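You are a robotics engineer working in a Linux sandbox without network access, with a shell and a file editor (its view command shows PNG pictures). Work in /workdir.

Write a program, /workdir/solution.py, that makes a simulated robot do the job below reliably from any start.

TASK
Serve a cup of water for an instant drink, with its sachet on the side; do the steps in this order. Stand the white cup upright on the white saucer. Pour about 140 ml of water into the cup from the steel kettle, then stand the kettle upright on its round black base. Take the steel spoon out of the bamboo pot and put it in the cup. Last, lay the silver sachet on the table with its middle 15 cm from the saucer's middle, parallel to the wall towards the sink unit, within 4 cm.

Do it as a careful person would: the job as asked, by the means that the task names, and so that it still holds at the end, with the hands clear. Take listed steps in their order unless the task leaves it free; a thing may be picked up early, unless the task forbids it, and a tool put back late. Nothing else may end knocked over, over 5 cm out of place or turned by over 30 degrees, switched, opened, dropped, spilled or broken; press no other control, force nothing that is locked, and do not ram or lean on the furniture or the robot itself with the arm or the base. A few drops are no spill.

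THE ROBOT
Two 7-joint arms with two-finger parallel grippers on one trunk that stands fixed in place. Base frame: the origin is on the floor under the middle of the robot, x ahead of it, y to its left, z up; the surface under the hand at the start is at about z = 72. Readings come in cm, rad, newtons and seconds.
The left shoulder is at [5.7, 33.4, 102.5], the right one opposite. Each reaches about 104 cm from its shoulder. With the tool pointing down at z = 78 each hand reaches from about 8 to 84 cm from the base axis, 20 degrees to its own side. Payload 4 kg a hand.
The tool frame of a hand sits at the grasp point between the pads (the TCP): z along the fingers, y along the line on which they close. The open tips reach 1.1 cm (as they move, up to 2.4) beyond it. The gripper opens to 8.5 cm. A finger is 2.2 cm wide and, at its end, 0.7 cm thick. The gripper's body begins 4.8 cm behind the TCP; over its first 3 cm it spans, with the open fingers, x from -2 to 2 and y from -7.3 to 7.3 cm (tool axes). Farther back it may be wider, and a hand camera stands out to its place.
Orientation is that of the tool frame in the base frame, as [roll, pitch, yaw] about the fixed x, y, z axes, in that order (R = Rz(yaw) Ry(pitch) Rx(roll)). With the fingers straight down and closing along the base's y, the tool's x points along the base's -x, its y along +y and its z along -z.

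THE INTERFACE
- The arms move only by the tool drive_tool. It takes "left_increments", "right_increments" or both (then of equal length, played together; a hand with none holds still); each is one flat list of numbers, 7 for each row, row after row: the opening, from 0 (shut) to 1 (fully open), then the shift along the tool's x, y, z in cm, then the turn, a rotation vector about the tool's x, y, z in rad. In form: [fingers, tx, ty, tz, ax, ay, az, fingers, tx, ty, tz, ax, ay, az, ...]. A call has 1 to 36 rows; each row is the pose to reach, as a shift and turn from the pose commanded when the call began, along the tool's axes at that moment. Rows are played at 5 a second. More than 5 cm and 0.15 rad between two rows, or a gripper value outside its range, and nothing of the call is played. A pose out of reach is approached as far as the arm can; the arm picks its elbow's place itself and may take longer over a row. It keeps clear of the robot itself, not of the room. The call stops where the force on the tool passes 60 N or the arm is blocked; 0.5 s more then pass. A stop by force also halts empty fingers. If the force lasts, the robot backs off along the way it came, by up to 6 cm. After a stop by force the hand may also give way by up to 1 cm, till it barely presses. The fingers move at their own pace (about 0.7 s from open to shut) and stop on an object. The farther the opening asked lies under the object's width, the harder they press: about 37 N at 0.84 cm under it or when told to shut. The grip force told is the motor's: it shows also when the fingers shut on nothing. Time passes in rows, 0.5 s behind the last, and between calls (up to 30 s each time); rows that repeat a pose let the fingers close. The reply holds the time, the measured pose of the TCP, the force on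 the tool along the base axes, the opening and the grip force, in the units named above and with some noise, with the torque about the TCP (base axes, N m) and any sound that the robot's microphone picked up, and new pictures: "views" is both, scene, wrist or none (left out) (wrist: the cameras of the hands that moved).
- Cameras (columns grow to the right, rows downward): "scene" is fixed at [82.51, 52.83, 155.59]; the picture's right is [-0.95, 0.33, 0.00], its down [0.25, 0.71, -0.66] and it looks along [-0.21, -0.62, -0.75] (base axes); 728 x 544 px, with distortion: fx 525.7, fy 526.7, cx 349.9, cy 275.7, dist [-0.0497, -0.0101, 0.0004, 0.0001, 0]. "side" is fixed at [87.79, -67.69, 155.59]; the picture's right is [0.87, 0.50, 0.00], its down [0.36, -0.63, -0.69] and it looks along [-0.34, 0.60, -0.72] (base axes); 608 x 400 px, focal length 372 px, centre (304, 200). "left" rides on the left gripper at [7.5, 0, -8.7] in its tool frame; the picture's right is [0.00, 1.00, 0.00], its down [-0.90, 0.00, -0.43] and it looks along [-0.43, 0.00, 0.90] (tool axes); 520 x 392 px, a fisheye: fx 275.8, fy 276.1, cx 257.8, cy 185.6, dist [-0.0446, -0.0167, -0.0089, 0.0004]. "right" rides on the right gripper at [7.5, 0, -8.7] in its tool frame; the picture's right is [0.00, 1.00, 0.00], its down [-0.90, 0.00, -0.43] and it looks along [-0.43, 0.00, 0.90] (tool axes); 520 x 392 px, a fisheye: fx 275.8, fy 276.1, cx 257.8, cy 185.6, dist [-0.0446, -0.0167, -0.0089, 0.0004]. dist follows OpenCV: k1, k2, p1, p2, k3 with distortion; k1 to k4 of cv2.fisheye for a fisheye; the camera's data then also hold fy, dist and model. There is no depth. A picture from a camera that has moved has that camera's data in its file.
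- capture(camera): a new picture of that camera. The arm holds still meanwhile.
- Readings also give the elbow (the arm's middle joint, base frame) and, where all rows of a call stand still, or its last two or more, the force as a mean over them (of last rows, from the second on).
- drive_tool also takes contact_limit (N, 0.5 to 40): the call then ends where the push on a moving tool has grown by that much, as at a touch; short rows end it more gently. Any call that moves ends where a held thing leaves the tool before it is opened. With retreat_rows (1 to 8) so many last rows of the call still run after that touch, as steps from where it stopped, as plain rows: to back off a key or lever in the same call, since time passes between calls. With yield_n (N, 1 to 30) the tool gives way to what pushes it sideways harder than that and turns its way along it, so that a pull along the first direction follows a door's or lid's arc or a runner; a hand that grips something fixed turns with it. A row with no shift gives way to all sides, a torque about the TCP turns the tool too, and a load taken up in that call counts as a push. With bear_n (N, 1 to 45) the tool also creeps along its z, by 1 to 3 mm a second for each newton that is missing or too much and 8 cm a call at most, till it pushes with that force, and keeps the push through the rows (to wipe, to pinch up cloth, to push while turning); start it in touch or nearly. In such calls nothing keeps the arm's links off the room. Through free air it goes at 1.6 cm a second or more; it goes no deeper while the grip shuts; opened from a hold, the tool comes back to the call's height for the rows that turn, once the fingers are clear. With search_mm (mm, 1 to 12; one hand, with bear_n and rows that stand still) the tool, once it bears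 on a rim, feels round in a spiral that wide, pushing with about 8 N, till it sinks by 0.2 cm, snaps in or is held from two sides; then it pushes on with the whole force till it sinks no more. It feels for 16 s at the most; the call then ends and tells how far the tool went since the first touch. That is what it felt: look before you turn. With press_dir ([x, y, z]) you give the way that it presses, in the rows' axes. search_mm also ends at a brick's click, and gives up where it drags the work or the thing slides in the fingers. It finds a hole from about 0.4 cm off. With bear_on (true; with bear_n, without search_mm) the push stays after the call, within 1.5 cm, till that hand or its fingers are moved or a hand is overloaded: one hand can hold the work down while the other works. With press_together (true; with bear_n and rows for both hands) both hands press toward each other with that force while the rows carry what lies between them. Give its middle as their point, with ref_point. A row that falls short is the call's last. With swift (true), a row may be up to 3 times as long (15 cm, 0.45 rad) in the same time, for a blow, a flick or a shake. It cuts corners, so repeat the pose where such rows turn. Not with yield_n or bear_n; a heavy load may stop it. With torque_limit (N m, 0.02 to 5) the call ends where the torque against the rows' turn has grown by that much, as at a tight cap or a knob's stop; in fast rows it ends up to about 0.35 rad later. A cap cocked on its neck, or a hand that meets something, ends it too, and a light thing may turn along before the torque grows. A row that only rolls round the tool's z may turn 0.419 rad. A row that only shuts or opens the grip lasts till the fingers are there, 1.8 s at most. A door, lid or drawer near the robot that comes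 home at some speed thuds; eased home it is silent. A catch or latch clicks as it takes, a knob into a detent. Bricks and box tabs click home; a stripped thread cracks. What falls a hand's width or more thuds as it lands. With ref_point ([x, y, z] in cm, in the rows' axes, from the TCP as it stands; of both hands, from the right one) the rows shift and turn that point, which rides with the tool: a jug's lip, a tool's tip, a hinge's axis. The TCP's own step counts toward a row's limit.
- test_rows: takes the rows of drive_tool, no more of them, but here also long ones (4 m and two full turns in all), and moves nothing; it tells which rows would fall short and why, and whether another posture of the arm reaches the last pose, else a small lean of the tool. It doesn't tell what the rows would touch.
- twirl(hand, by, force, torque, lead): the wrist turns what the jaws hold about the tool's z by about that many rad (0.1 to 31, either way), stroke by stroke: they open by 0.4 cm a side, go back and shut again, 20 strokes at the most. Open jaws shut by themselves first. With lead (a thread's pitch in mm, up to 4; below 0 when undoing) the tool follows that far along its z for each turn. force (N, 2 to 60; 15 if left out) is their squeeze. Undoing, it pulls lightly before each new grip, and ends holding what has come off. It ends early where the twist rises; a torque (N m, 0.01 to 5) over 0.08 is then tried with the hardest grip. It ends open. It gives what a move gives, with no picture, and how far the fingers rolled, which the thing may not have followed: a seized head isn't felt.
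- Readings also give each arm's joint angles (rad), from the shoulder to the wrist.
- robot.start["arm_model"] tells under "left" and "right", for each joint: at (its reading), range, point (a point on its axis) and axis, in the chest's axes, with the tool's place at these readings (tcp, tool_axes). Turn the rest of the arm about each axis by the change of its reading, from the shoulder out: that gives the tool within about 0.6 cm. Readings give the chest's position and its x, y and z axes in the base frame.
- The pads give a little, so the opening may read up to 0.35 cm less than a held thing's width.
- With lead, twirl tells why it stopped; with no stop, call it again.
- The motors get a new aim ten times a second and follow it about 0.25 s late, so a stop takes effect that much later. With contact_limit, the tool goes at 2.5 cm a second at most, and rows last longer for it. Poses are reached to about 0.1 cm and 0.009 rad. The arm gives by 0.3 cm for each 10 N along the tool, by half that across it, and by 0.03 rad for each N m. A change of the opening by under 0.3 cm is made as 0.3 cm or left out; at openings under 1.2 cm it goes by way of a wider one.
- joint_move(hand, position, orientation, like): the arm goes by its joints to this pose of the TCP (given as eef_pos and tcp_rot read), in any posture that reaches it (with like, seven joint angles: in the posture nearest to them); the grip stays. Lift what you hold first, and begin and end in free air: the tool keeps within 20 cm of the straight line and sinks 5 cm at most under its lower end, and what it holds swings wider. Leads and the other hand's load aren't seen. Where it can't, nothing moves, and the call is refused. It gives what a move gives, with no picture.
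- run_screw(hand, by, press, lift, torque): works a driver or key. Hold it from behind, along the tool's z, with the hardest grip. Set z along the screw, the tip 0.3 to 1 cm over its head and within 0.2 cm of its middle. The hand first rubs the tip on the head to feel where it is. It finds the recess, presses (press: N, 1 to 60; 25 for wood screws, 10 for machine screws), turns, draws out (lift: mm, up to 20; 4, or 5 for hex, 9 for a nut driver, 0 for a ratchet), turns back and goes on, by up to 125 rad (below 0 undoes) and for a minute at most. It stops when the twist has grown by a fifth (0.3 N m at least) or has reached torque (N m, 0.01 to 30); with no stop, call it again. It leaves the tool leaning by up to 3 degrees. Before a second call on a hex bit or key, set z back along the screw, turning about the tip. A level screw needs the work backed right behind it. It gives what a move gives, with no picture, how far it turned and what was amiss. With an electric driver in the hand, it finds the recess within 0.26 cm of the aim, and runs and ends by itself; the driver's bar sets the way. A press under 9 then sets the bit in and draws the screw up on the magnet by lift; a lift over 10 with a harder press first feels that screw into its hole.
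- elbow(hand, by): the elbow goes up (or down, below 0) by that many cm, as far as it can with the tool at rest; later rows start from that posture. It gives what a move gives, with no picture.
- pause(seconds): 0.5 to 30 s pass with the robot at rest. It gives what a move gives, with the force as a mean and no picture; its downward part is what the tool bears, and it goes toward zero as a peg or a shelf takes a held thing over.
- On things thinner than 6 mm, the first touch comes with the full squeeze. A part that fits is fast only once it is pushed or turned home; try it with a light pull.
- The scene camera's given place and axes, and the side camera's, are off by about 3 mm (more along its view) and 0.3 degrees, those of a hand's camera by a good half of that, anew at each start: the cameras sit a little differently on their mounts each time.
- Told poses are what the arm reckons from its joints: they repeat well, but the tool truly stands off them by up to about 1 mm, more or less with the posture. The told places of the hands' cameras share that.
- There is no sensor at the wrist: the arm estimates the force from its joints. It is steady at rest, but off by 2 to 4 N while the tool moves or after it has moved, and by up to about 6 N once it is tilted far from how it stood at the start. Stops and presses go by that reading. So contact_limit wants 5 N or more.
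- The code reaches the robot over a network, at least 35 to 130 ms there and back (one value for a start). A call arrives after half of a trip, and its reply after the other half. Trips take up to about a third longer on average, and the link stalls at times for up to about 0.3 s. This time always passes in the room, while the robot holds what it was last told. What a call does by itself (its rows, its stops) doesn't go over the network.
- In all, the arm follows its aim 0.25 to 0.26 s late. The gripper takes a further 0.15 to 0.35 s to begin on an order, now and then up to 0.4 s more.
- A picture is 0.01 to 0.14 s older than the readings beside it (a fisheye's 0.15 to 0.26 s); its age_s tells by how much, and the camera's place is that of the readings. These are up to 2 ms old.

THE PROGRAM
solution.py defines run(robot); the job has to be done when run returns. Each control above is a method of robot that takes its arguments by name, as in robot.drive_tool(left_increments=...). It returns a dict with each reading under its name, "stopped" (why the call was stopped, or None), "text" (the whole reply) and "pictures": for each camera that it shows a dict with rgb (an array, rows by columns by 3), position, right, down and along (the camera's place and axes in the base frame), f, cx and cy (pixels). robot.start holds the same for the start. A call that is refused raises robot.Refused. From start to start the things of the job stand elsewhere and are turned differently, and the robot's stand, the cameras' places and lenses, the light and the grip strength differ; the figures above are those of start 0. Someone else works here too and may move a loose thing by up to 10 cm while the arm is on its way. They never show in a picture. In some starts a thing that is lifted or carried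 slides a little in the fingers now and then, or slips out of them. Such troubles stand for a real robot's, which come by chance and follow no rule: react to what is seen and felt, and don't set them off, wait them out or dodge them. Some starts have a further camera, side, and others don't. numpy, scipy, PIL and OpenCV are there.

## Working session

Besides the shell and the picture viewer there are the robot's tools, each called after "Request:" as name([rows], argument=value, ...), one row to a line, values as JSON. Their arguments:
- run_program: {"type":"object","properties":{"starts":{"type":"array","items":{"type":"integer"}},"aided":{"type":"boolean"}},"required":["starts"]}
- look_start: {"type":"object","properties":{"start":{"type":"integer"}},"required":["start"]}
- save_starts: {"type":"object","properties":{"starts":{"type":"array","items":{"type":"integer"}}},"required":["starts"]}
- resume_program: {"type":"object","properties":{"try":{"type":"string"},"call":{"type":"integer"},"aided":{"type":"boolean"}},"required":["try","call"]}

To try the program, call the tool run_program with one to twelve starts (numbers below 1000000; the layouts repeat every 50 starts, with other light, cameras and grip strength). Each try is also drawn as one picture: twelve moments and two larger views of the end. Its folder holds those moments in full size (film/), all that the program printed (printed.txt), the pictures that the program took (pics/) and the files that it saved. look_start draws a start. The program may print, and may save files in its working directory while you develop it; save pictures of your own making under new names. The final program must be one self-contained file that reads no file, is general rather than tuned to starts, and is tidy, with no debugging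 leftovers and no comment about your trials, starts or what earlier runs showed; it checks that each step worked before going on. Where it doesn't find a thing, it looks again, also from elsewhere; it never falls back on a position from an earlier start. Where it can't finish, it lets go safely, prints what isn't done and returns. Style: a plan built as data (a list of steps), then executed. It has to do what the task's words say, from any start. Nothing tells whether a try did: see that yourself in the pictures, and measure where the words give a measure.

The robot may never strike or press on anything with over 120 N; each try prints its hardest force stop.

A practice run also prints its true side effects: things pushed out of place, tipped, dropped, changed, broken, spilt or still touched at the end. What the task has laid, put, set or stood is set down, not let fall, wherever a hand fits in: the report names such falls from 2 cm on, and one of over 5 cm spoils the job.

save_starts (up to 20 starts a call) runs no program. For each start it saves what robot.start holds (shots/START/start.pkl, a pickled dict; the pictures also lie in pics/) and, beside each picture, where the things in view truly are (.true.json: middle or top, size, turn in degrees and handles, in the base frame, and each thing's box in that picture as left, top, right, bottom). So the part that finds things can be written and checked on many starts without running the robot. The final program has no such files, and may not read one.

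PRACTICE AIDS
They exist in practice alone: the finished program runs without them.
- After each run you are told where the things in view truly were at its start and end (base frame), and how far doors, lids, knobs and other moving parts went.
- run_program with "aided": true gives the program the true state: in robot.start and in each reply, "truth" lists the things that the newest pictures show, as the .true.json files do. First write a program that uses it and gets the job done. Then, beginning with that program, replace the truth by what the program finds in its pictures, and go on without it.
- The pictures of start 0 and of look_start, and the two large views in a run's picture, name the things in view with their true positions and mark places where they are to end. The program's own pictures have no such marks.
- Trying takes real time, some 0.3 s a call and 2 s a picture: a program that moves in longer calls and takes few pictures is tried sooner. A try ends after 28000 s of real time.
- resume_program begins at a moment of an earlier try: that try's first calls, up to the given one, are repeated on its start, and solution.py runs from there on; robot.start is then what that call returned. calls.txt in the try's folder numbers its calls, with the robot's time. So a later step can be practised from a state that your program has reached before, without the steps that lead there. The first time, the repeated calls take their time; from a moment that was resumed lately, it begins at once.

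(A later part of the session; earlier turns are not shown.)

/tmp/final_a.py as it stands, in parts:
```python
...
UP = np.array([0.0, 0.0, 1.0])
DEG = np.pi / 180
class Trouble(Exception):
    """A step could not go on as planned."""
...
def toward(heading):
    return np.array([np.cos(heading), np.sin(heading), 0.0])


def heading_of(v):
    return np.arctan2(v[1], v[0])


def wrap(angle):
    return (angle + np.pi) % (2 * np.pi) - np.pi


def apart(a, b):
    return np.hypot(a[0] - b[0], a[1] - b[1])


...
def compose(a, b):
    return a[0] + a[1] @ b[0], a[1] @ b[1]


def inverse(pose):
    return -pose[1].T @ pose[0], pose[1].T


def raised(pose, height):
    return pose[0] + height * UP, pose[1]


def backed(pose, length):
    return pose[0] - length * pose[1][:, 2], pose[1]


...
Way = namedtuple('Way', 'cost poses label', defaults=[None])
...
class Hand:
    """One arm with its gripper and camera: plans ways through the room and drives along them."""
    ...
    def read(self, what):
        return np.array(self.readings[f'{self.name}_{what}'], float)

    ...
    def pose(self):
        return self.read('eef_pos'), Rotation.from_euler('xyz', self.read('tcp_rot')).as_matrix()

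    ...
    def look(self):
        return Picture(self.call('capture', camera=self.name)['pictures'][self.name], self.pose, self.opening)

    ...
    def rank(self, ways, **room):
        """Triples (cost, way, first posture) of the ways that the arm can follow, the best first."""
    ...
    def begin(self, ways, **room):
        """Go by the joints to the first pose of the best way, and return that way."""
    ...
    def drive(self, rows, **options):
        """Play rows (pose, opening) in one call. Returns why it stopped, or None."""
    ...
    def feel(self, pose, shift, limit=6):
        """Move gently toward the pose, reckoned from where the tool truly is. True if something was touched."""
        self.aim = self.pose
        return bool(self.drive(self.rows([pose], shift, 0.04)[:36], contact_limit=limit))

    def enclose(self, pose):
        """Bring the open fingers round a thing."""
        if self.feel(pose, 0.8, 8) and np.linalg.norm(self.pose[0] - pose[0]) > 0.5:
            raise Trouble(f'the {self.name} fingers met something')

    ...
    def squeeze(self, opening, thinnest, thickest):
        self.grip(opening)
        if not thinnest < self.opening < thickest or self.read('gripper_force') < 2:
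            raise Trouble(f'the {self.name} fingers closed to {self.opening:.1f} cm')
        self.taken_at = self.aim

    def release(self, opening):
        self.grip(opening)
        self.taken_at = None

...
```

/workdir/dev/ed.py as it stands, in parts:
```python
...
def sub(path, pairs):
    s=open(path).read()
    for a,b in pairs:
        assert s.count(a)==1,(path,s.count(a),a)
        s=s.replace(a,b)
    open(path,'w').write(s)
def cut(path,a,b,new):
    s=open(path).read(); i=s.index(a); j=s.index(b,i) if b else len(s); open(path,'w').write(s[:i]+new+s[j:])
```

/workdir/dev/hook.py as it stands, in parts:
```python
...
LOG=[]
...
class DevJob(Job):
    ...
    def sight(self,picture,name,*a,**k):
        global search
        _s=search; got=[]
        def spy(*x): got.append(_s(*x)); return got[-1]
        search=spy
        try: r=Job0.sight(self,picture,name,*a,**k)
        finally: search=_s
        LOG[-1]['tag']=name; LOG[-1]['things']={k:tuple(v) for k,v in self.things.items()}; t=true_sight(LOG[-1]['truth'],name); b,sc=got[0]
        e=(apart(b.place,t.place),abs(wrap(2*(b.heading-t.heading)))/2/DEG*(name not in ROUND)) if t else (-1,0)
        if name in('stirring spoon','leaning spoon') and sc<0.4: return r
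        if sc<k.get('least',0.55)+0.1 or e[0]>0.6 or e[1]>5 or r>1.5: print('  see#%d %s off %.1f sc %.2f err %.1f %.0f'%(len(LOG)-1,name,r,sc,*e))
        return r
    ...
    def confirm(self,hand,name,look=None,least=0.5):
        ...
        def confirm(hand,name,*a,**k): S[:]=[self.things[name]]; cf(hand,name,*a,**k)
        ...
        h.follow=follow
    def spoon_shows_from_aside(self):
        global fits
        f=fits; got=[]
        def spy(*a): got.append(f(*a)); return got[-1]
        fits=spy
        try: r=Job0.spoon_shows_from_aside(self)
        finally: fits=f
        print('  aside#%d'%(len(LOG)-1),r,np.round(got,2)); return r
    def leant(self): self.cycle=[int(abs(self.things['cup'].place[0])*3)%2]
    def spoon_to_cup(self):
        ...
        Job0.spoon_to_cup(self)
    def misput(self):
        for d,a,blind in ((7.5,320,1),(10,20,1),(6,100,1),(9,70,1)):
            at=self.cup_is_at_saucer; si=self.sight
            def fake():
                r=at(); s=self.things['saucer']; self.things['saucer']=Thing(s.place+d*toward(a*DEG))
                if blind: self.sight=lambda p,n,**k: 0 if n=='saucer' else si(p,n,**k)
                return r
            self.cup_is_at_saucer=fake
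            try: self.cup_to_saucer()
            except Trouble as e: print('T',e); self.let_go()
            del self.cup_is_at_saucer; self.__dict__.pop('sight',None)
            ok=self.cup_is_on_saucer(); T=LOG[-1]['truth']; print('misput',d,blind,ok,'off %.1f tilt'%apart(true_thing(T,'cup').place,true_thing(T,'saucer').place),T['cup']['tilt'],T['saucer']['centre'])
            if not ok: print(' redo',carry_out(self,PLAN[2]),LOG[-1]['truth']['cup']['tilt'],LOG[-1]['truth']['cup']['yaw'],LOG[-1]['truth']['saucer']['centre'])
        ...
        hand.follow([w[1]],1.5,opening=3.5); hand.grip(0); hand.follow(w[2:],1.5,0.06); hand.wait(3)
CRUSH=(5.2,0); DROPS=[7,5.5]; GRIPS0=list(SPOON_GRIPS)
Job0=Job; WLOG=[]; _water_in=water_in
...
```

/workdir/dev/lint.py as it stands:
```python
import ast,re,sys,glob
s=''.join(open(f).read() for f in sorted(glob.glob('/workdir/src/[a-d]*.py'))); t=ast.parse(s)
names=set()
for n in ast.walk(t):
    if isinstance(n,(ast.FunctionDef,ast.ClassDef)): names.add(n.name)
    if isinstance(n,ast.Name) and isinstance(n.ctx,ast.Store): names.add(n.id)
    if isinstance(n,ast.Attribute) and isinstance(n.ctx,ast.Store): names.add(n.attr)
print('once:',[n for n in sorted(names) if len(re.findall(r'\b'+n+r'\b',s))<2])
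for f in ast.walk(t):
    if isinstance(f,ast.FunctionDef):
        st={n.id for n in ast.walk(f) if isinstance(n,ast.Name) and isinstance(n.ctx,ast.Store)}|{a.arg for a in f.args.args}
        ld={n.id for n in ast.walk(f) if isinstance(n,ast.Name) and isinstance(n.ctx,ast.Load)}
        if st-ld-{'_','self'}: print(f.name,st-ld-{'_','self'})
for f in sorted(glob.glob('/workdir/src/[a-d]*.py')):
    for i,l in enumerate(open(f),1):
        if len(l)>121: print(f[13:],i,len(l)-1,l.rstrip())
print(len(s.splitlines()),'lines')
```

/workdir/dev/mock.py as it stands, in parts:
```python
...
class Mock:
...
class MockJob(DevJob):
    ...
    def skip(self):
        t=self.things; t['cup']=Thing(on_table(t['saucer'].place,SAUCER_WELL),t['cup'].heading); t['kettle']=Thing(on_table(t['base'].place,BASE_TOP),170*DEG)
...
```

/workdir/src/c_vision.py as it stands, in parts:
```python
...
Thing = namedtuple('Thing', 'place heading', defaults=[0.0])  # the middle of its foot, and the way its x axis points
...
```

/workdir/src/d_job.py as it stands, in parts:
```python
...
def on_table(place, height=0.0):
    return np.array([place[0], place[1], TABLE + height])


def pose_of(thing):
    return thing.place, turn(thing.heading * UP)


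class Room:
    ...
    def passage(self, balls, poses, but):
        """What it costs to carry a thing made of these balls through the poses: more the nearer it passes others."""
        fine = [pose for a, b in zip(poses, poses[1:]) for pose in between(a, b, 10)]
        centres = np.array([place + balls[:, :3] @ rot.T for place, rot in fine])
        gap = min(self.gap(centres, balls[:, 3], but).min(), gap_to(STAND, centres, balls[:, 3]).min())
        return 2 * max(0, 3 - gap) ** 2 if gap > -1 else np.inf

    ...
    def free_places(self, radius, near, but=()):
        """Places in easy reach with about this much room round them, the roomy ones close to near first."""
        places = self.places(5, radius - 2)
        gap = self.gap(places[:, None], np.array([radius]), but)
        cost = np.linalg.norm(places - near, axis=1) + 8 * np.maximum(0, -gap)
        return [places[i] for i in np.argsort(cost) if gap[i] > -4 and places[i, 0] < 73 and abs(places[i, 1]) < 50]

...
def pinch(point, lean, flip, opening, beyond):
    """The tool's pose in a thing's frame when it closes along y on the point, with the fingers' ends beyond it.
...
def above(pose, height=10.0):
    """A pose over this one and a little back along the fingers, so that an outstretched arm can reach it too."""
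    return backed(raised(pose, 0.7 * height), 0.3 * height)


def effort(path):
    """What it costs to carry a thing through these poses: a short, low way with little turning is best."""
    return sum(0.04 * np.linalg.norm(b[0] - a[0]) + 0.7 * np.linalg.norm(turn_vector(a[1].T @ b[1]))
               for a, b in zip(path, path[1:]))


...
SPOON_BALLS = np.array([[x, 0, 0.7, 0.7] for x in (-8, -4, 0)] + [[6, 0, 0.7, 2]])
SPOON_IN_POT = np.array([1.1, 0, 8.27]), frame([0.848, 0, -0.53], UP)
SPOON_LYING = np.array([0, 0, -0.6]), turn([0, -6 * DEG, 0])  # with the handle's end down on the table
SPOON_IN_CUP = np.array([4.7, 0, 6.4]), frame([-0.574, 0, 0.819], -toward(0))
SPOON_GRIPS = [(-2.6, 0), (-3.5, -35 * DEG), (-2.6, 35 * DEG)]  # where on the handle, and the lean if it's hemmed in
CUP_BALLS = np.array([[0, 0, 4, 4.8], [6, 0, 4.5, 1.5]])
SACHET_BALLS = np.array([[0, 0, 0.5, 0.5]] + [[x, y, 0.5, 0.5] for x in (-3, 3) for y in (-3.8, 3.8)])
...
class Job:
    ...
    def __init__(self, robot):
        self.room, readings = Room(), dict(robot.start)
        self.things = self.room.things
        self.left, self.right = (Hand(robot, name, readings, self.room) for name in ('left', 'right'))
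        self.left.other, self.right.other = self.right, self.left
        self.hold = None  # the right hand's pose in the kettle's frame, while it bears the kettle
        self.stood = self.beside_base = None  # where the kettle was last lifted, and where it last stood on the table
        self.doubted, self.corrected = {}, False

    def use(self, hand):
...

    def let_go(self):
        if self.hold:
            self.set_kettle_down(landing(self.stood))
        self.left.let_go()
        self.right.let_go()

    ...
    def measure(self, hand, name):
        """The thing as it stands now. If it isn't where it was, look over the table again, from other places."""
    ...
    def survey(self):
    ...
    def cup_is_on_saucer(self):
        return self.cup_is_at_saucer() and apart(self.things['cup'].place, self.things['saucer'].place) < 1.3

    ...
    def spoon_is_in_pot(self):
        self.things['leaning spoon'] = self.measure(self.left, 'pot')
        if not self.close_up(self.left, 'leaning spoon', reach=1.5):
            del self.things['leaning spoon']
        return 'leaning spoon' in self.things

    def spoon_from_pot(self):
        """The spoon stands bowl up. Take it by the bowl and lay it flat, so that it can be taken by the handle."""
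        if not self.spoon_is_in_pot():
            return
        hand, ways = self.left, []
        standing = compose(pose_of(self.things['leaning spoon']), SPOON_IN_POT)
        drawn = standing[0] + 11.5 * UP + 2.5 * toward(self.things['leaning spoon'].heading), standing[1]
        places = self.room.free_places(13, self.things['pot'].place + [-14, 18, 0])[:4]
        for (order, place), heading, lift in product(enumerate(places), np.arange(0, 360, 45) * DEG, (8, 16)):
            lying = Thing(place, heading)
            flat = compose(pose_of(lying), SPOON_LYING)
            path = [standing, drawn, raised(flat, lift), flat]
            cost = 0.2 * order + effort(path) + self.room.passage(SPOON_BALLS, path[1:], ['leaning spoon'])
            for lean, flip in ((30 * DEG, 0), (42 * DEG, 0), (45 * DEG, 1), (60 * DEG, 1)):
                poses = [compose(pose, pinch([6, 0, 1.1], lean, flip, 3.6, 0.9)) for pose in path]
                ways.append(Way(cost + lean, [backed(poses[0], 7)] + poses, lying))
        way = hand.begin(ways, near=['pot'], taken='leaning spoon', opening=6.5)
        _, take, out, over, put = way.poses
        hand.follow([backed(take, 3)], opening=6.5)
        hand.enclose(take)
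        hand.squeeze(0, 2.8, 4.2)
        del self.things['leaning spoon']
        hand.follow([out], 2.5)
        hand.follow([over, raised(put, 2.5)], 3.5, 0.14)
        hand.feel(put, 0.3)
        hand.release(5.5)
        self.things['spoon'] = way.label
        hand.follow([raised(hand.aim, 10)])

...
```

```bash
cd /workdir; cat dev/mock.py; cat dev/steps; cat dev/mockall.sh
```

```text
"""kinematic offline test: python3 dev/mock.py 'range(50)' step step ..."""
import sys,glob,json,pickle,time
src=''.join(open(f).read() for f in sorted(glob.glob('/workdir/src/[a-d]*.py')))+open('/workdir/dev/hook.py').read()
exec(compile(src,'all','exec'))
np.set_printoptions(precision=2,suppress=True,linewidth=200)
class Mock:
    class Refused(Exception): pass
    def __init__(s,i):
        s.start=pickle.load(open(f'/workdir/shots/{i}/start.pkl','rb')); T={}
        for f in glob.glob(f'/workdir/shots/{i}/pics/*.true.json'):
            for t in json.load(open(f))['things']: T[t['name']]=t
        s.start['truth']=list(T.values()); s.t=0; s.ch={}; s.q={}; s.cmd={}; s.g={}; s.jm=0
        for h in ('left','right'):
            c=s.ch[h]=Chain(s.start,h); c.low,c.high=np.array(s.start['arm_model'][h]['range']).T; s.q[h]=np.array(s.start[h+'_joint angles']); s.cmd[h]=s.fk(h); s.g[h]=8.5
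    def fk(s,h): return tuple(a[0] for a in s.ch[h].forward(s.q[h][None])[:2])
    def rep(s):
        r={'stopped':None,'clock':s.t}
        for h in ('left','right'):
            p,R=s.fk(h); r.update({h+'_force':[0,0,-20.0*(p[2]>92)],h+'_gripper_force':0,h+'_eef_pos':p,h+'_tcp_rot':Rotation.from_matrix(R).as_euler('xyz'),h+'_joint angles':s.q[h],h+'_opening':s.g[h]})
        return r
    def drive_tool(s,**kw):
        for h in ('left','right'):
            if h+'_increments' in kw:
                rows=np.reshape(kw[h+'_increments'],(-1,7)); assert len(rows)<=36; last=s.cmd[h]
                for r in rows:
                    pose=compose(s.cmd[h],(r[1:4],turn(r[4:]))); assert steps_between(last,pose,5,0.15)==1; last=pose
                    s.q[h]=s.ch[h].approach(s.q[h][None],*pose,4)[0][0]; s.g[h]=max(0.7,r[0]*8.5)
                s.cmd[h]=last; s.t+=0.5+0.2*len(rows)
        return s.rep()
    def joint_move(s,hand,position,orientation,like):
        d=0.7+np.abs(s.q[hand]-like).max()/0.35; s.t+=d; s.jm+=d; s.q[hand]=np.array(like); s.cmd[hand]=s.fk(hand); return s.rep()
    def pause(s,seconds): s.t+=seconds; return s.rep()
class NoPic:
    def hide(*a): pass
    eye=np.zeros(3)
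Hand.look=lambda s:NoPic()
Hand.squeeze=lambda s,o,*a:s.grip(o)
class MockJob(DevJob):
    def survey(self):
        T=truth(self.left.robot.start); t=T['pale worktable top']; t=np.array(t.get('top',t.get('centre')))
        self.overview([46.0,22.0,122.0])
        for n in ('cup','saucer','kettle','base','sachet','leaning spoon'): self.things[n]=true_sight(T,n)
        self.things['pot']=Thing(t+[2.3,29,0]); self.things['mug']=Thing(t+[16.95,-37.05,0]); self.things['leaning spoon']=Thing(t+[2.3,29,0],142*DEG)
        self.room.wall=max(t[0]+36.75,self.things['base'].place[0]+9.5); self.room.edge=t[0]-36.75
        self.measure(self.right,'kettle'); self.room.floor=TABLE; self.measure(self.left,'pot')
    def sight(self,p,name,*a,**k):
        if name=='leaning spoon': self.things[name]=Thing(self.things['pot'].place,142*DEG); return np.inf if 'spoon' in self.things else 0
        return 0
    def confirm(self,*a,**k): pass
    def cup_is_filled(self): return Job.cup_is_filled(self)
    def kettle_is_on_base(self): return Job.kettle_is_on_base(self)
    def fill(self,t): t(72*DEG)
    def skip(self):
        t=self.things; t['cup']=Thing(on_table(t['saucer'].place,SAUCER_WELL),t['cup'].heading); t['kettle']=Thing(on_table(t['base'].place,BASE_TOP),170*DEG)
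    def drag_sachet(self,h,p): print('drag'+h.name[0],end=' '); Job.drag_sachet(self,h,p)
    def lay_sachet(self,h,p): print('lay'+h.name[0]+'%.0f'%(np.arccos(min(1,-p[1][1][2,2]))/DEG),end=' '); Job.lay_sachet(self,h,p)
    def move_sachet(self,places):
        try: Job.move_sachet(self,places)
        except Trouble:
            t=self.things['sachet']; print(t.place.round(),round(t.heading/DEG),np.round(places[0]))
            for w,r in ((self.ways_to_lay(t,places),dict(taken='sachet')),(self.ways_to_drag(t,places[0]),dict(taken='sachet',opening=2.5))):
                for h in (self.right,self.left): diag(self.use(h),w,**r)
            raise
    def find_rim(self,p): return True
cnt=[0]
def fits(*a): return 1
def near_side(p,look,place): return place
def water_in(*a):
    return 140
DevJob.verbose=False
_b,_c=Hand.begin,Hand.choose
def lab(w):
    if isinstance(w.label,float): print('%.0f'%(w.label/DEG),end=' ')
    return w
def diag(s,ways,**room):
    n=len(ways); ways=[w for w in ways if np.isfinite(w.cost)]; print('  DIAG',s.name,'ways',n,'finite',len(ways),end=' ')
    if not ways: return
    print('ranked',len(s.rank(ways,**room)),end=' ')
    c=s.clearance; s.clearance=lambda q,**k:np.full(len(q),5.0); r=s.rank(ways,**room); s.clearance=c
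    print('reachable',len(r),end=' ')
    best=None
    if 0:
        for k in range(len(ways[0].poses)):
            s.clearance=lambda q,**k:np.full(len(q),5.0); print(len(s.rank([Way(0,[w.poses[k],w.poses[k]]) for w in ways],**room)),ways[0].poses[k][0].round(),end=' '); s.clearance=c
    for _,w,q in r[:60]:
        g=[]; q=q[None]
        for a,b in zip(w.poses[:1]+w.poses,w.poses):
            m=9
            for p in between(a,b,4): q=s.chain.approach(q,*p,5)[0]; m=min(m,c(q,**room)[0])
            g.append(m)
        if best is None or min(g)>min(best): best=g
    print(np.array(best))
def _begin(s,ways,**k):
    try: return lab(_b(s,ways,**k))
    except Trouble: diag(s,ways,**k); raise
Hand.begin=_begin; Hand.choose=lambda s,*a,**k:lab(_c(s,*a,**k))
if __name__=='__main__':
    bad=[]
    for i in eval(sys.argv[1]):
        cnt[0]=0; m=Mock(i); t=time.time(); print(i,end=': ')
        job,ok=dev_run(m,sys.argv[2:],MockJob); print('sim %.0f (jm %.0f) cpu %.0f'%(m.t,m.jm,time.time()-t),'kettle %.0f'%(job.things['kettle'].heading/DEG) if 'kettle' in job.things else '',flush=True)
        if not ok: bad.append(i)
    print('bad',bad)
0 1 2 3 4 5 6 withdraw
#!/bin/bash
cd /workdir; export OMP_NUM_THREADS=1
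(python3 dev/mock.py 'range(25)' $* > /tmp/a.txt 2>&1 & python3 dev/mock.py 'range(25,50)' $* > /tmp/b.txt 2>&1; wait); cat /tmp/a.txt /tmp/b.txt > /tmp/mock.txt; grep -iE "trouble|DIAG" /tmp/mock.txt | grep -v '^--' | cut -c1-130 | head -${N:-20}; grep -E '^bad|Error' /tmp/mock.txt; grep -o 'sim [0-9]*' /tmp/mock.txt | awk '{s+=$2; if($2>m)m=$2} END{print "mean sim",s/NR,"max",m}'
```

```bash
cd /workdir; cp -r src /tmp/src_before_relay; cat > /tmp/e.py <<'EOF'
exec(open('/workdir/dev/ed.py').read())
P='/workdir/src/d_job.py'
sub(P,[("SPOON_GRIPS = [(-2.6, 0), (-3.5, -35 * DEG), (-2.6, 35 * DEG)]  # where on the handle, and the lean if it's hemmed in\n",
        "SPOON_GRIPS = (-2.6, -6)  # places along its handle, the best first\n"),
("""        self.doubted, self.corrected = {}, False
""","""        self.doubted, self.corrected, self.trouble_at = {}, False, self.left.pose[0]
"""),
("""    def let_go(self):
        if self.hold:
""","""    def let_go(self):
        self.trouble_at = self.left.pose[0]
        if self.hold:
"""),
])
cut(P,"    def spoon_from_pot(self):","    def spoon_shows_from_aside(self):",'''    def lay_spoon(self, name, pose, draw):
        """Take the spoon by its bowl, draw it clear and lay it flat in the open, where its handle can be taken."""
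        hand, ways = self.left, []
        places = self.room.free_places(13, self.things['pot'].place + [-14, 18, 0], [name])[:4]
        for (order, place), heading, lift in product(enumerate(places), np.arange(0, 360, 45) * DEG, (8, 16)):
            lying = Thing(place, heading)
            flat = compose(pose_of(lying), SPOON_LYING)
            path = [pose, (pose[0] + draw, pose[1]), raised(flat, lift), flat]
            cost = 0.2 * order + effort(path) + self.room.passage(SPOON_BALLS, path[1:], [name])
            for lean, flip in BOWL_LEANS[name]:
                poses = [compose(at, pinch([6, 0, 1.1], lean * DEG, flip, 3.6, 0.9)) for at in path]
                ways.append(Way(cost + lean * DEG, [backed(poses[0], 7)] + poses, lying))
        way = hand.begin(ways, near=['pot'] if name == 'leaning spoon' else ['saucer'], taken=name, opening=6.5)
        _, take, out, over, put = way.poses
        hand.follow([backed(take, 3)], opening=6.5)
        hand.enclose(take)
        hand.squeeze(0, 2.8, 4.2)
        del self.things[name]
        hand.follow([out], 2.5)
        hand.follow([over, raised(put, 2.5)], 3.5, 0.14)
        hand.feel(put, 0.3)
        hand.release(5.5)
        self.things['spoon'] = way.label
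        hand.follow([raised(hand.aim, 10)])

    def spoon_from_pot(self):
        if self.spoon_is_in_pot():
            spoon = self.things['leaning spoon']
            self.lay_spoon('leaning spoon', compose(pose_of(spoon), SPOON_IN_POT),
                           11.5 * UP + 2.5 * toward(spoon.heading))

    def ways_into_cup(self):
        """Look at the lying spoon: the ways to take it by the handle and lean it in the cup."""
        cup, lying, ways = self.things['cup'], pose_of(self.measure(self.left, 'spoon')), []
        for heading, lift in product(cup.heading + np.arange(45, 316, 30) * DEG, (7, 15)):
            resting = compose(pose_of(Thing(cup.place, heading)), SPOON_IN_CUP)
            path = [lying, raised(lying, lift), raised(resting, 9), resting]
            end = cup.place + 11 * toward(heading)
            cost = effort(path) + self.room.passage(SPOON_BALLS, path[1:3], ['spoon'])
            cost += 0.3 * max(0, self.room.edge + 12 - end[0])
            cost += sum(0.3 * max(0, 20 - apart(end, at)) for at in (self.sachet_place, self.things['sachet'].place))
            for (order, along), flip in product(enumerate(SPOON_GRIPS), (0, 1)):
                poses = [compose(pose, pinch([along, 0, 0], 0, flip, 1, 0)) for pose in path]
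                ways.append(Way(cost + 3 * order, [raised(poses[0], 12)] + poses + [above(poses[-1])], heading))
        return ways

    def spoon_to_cup(self):
        hand, room = self.left, dict(near=['cup', 'saucer'], taken='spoon', opening=3)
        self.things.pop('stirring spoon', None)
        self.cup_is_on_saucer()
        self.things.setdefault('spoon', Thing(on_table(self.trouble_at)))  # if it slipped, look there first
        ways = self.ways_into_cup()
        if not hand.rank(ways, **room):  # its handle is hemmed in
            self.lay_spoon('spoon', raised(compose(pose_of(self.things['spoon']), SPOON_LYING), 0.25), 12 * UP)
            ways = self.ways_into_cup()
        way = hand.begin(ways, **room)
        _, take, high, over, put, clear = way.poses
        hand.follow([raised(take, 7)])
        self.confirm(hand, 'spoon')
        hand.follow([raised(take, 2)], opening=2.6)
        hand.follow([raised(take, 0.8)], 0.6)
        if hand.feel(raised(take, -0.05), 0.15, 15):
            raise Trouble('a finger came down on the spoon')
        hand.squeeze(0, 0.8, 1.7)
        del self.things['spoon']
        hand.follow([high, over, raised(put, 4)], 3.5, 0.14)
        hand.feel(put, 0.4)
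        hand.release(2.5)
        self.things['stirring spoon'] = Thing(self.things['cup'].place, way.label)
        hand.follow([backed(hand.aim, 2), clear], 2)

''')
sub(P,[("CUP_BALLS = ","BOWL_LEANS = {'leaning spoon': [(30, 0), (42, 0), (45, 1), (60, 1)], 'spoon': [(6, 0), (6, 1), (30, 0), (50, 1)]}\nCUP_BALLS = ")])
H='/workdir/dev/hook.py'
cut(H,"    def leant(self)","    def misput(self):",'''    def lay_spoon(self,name,*a):
        if name=='spoon': print('  RELAY',end='')
        Job0.lay_spoon(self,name,*a)
    def potdrop(self):
        """let the spoon fall early on its way from the pot"""
        h=self.left; f=h.follow; todo=[3+int(abs(self.things['cup'].place[0])*7)%4]
        def follow(poses,*a,**k):
            if h.taken_at and len(poses)==2 and a==(3.5,0.14) and todo:
                rows=h.rows(poses,*a); i=min(todo.pop(),len(rows)-1)
                h.drive(rows[:i+1]+[(rows[i][0],6.0)]*3); h.taken_at=None; h.look(); t=LOG[-1]['truth'].get('spoon'); LOG[-1]['tag']='dropped'
                print('  POTDROP row %d/%d:'%(i,len(rows)),t and ((np.array(t['centre'])-self.things['pot'].place).round(1),t['yaw'],t.get('tilt')))
                raise Trouble('dropped')
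            f(poses,*a,**k)
        h.follow=follow
''')
sub(H,[("; GRIPS0=list(SPOON_GRIPS)","")])
EOF
python3 /tmp/e.py; python3 dev/lint.py
cat > /tmp/t.py <<'EOF'
# offline feasibility: spoon lying at random places round the pot / saucer
import sys; sys.argv=['x']
exec(open('/workdir/dev/mock.py').read().split("if __name__")[0])
Hand.begin=_b
import io,contextlib
rng=np.random.default_rng(int(__import__('os').environ.get('SEED',0))); res=[]
for i in rng.permutation(50)[:12]:
    m=Mock(int(i)); job=MockJob(m); job.survey(); job.skip(); job.things.pop('leaning spoon')
    out=[]
    for k in range(4):
        near='pot' if k<3 else 'saucer'
        while True:
            p=job.things[near].place+rng.uniform(5,14)*toward(rng.uniform(0,7)); h=rng.uniform(0,2*np.pi)
            pts=[p+s*toward(h) for s in np.arange(-8.6,9,1)]
            if min(apart(q,job.things['pot'].place) for q in pts)>5 and min(apart(q,job.things['saucer'].place) for q in pts)>5.5 and min(q[0] for q in pts)>job.room.edge: break
        job.things['spoon']=Thing(on_table(p),h); b=io.StringIO()
        with contextlib.redirect_stdout(b):
            try: job.spoon_to_cup(); r='ok'
            except Trouble as e: r='FAIL(%s d%.0f hd%.0f x%.0f)'%(near,apart(p,job.things[near].place),abs(wrap(h-heading_of(p-job.things[near].place)))/DEG,p[0])
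        out.append(r+('R' if 'RELAY' in b.getvalue() else ''))
    print(i,*out,flush=True)
EOF
export OMP_NUM_THREADS=1; (SEED=0 python3 /tmp/t.py > /tmp/t0.txt 2>&1 & SEED=1 python3 /tmp/t.py > /tmp/t1.txt 2>&1; wait); cat /tmp/t0.txt /tmp/t1.txt
```

```text
once: ['run']
1424 lines
18 ok FAIL(pot d12 hd130 x79)R okR ok
23 FAIL(pot d7 hd125 x82)R ok FAIL(pot d11 hd147 x86)R ok
36 FAIL(pot d11 hd57 x83)R FAIL(pot d9 hd125 x80)R FAIL(pot d12 hd50 x78)R FAIL(saucer d14 hd55 x77)R
4 FAIL(pot d14 hd30 x88)R FAIL(pot d14 hd61 x89)R ok ok
2 FAIL(pot d11 hd94 x81)R okR okR ok
3 FAIL(pot d13 hd81 x88)R FAIL(pot d7 hd58 x77)R FAIL(pot d14 hd160 x84)R ok
34 ok ok FAIL(pot d13 hd10 x82)R ok
24 ok okR FAIL(pot d11 hd130 x77)R ok
20 FAIL(pot d8 hd124 x88)R FAIL(pot d9 hd90 x89)R FAIL(pot d13 hd25 x88)R ok
26 ok FAIL(pot d14 hd148 x86)R FAIL(pot d13 hd86 x87)R ok
1 ok FAIL(pot d13 hd140 x86)R FAIL(pot d12 hd155 x84)R ok
11 FAIL(pot d9 hd92 x79)R FAIL(pot d13 hd162 x77)R ok ok
15 ok FAIL(pot d10 hd66 x61)R okR ok
25 FAIL(pot d7 hd85 x81)R FAIL(pot d7 hd130 x82)R FAIL(pot d11 hd126 x85)R ok
37 ok FAIL(pot d12 hd117 x87)R FAIL(pot d7 hd128 x79)R ok
23 okR FAIL(pot d6 hd117 x73)R ok okR
30 FAIL(pot d10 hd75 x84)R FAIL(pot d8 hd47 x67)R FAIL(pot d8 hd82 x70)R ok
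6 ok okR ok ok
27 okR okR FAIL(pot d7 hd123 x80)R ok
49 okR ok okR ok
3 FAIL(pot d10 hd96 x83)R FAIL(pot d8 hd64 x80)R FAIL(pot d6 hd113 x75)R FAIL(saucer d8 hd100 x70)R
28 FAIL(pot d13 hd77 x80)R FAIL(pot d8 hd137 x80)R ok ok
9 FAIL(pot d14 hd78 x90)R FAIL(pot d6 hd111 x75)R FAIL(pot d8 hd132 x86)R ok
33 ok FAIL(pot d14 hd179 x82)R ok ok
```

```bash
cd /workdir; cat > /tmp/e.py <<'EOF'
exec(open('/workdir/dev/ed.py').read())
P='/workdir/src/d_job.py'
cut(P,"BOWL_LEANS = ","CUP_BALLS = ",'''# Holds on its bowl, the best first: as it stands in the pot, and as it lies with a fingertip's corner on the table.
BOWL_HOLDS = {
    'leaning spoon': [pinch([6, 0, 1.1], lean * DEG, flip, 3.6, 0.9)
                      for lean, flip in ((30, 0), (42, 0), (45, 1), (60, 1))],
    'spoon': [compose(inverse(SPOON_LYING),
                      pinch([6 - 0.8 * np.sign(lean), 0, 0.05 + 1.1 * np.sin(abs(lean) * DEG)], lean * DEG, flip, 3.6, 0))
              for lean, flip in ((0, 0), (0, 1), (25, 0), (-25, 1), (25, 1), (-25, 0), (50, 1), (-50, 0))]}
''')
sub(P,[("""            for lean, flip in BOWL_LEANS[name]:
                poses = [compose(at, pinch([6, 0, 1.1], lean * DEG, flip, 3.6, 0.9)) for at in path]
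                ways.append(Way(cost + lean * DEG, [backed(poses[0], 7)] + poses, lying))
""","""            for choice, hold in enumerate(BOWL_HOLDS[name]):
                poses = [compose(at, hold) for at in path]
                ways.append(Way(cost + 0.17 * choice, [backed(poses[0], 7)] + poses, lying))
"""),("raised(compose(pose_of(self.things['spoon']), SPOON_LYING), 0.25), 12 * UP","compose(pose_of(self.things['spoon']), SPOON_LYING), 12 * UP")])
EOF
python3 /tmp/e.py; python3 dev/lint.py
sed -i 's/p=job.things\[near\].place+rng.uniform(5,14)\*toward(rng.uniform(0,7))/p=job.things[near].place+rng.uniform(5,14)*toward(rng.uniform(70,210)*DEG if near=="pot" else rng.uniform(0,7))/' /tmp/t.py
export OMP_NUM_THREADS=1; (SEED=0 python3 /tmp/t.py > /tmp/t0.txt 2>&1 & SEED=1 python3 /tmp/t.py > /tmp/t1.txt 2>&1; wait); cat /tmp/t0.txt /tmp/t1.txt
```

```text
once: ['run']
d_job.py 192 122                       pinch([6 - 0.8 * np.sign(lean), 0, 0.05 + 1.1 * np.sin(abs(lean) * DEG)], lean * DEG, flip, 3.6, 0))
1430 lines
18 ok ok ok ok
23 okR FAIL(pot d7 hd126 x76)R ok ok
36 okR ok ok FAIL(saucer d9 hd125 x69)R
4 ok ok ok ok
2 ok ok okR ok
3 ok okR ok ok
34 ok ok ok ok
24 okR ok ok ok
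20 okR ok ok ok
26 ok ok ok ok
1 ok ok ok ok
11 ok ok ok ok
15 ok okR ok ok
25 ok ok ok ok
37 ok ok okR ok
23 ok okR ok okR
30 ok ok okR ok
6 ok okR ok ok
27 ok okR ok ok
49 okR ok okR FAIL(saucer d13 hd77 x65)R
3 ok ok ok ok
28 ok ok FAIL(pot d6 hd87 x72)R ok
9 FAIL(pot d9 hd110 x71)R FAIL(pot d8 hd43 x83)R ok ok
33 FAIL(pot d5 hd92 x76)R ok okR ok
```

```bash
cd /workdir; cat > /tmp/e.py <<'EOF'
exec(open('/workdir/dev/ed.py').read())
P='/workdir/src/d_job.py'
cut(P,"    'spoon': [compose(inverse(SPOON_LYING),","CUP_BALLS = ",'''    'spoon': [compose(inverse(SPOON_LYING), pinch([6 - 0.8 * np.sign(lean), 0, 0.05 + 1.1 * np.sin(abs(lean) * DEG)],
                                                  lean * DEG, flip, 3.6, 0))
              for lean, flip in ((0, 0), (0, 1), (25, 0), (-25, 1), (25, 1), (-25, 0), (50, 1), (-50, 0))]}
''')
H='/workdir/dev/hook.py'
sub(H,[("DROPS=[7,5.5]","DROPS=[10]"),("    def potdrop(self):",'''    def force_relay(self):
        w=self.ways_into_cup; n=[0]
        def ways():
            r=w(); n[0]+=1
            return [] if n[0] in (1,3) else r
        self.ways_into_cup=ways
    def potdrop(self):'''),("if sc<k.get('least',0.55)+0.1 or","if name=='saucer' and sc>0.38 and e[0]<0.6: return r\n        if sc<k.get('least',0.55)+0.1 or")])
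EOF
python3 /tmp/e.py; python3 dev/lint.py; dev/build.sh 0 2 dropper potdrop force_relay 5 withdraw
```

```text
once: ['run']
1430 lines
```

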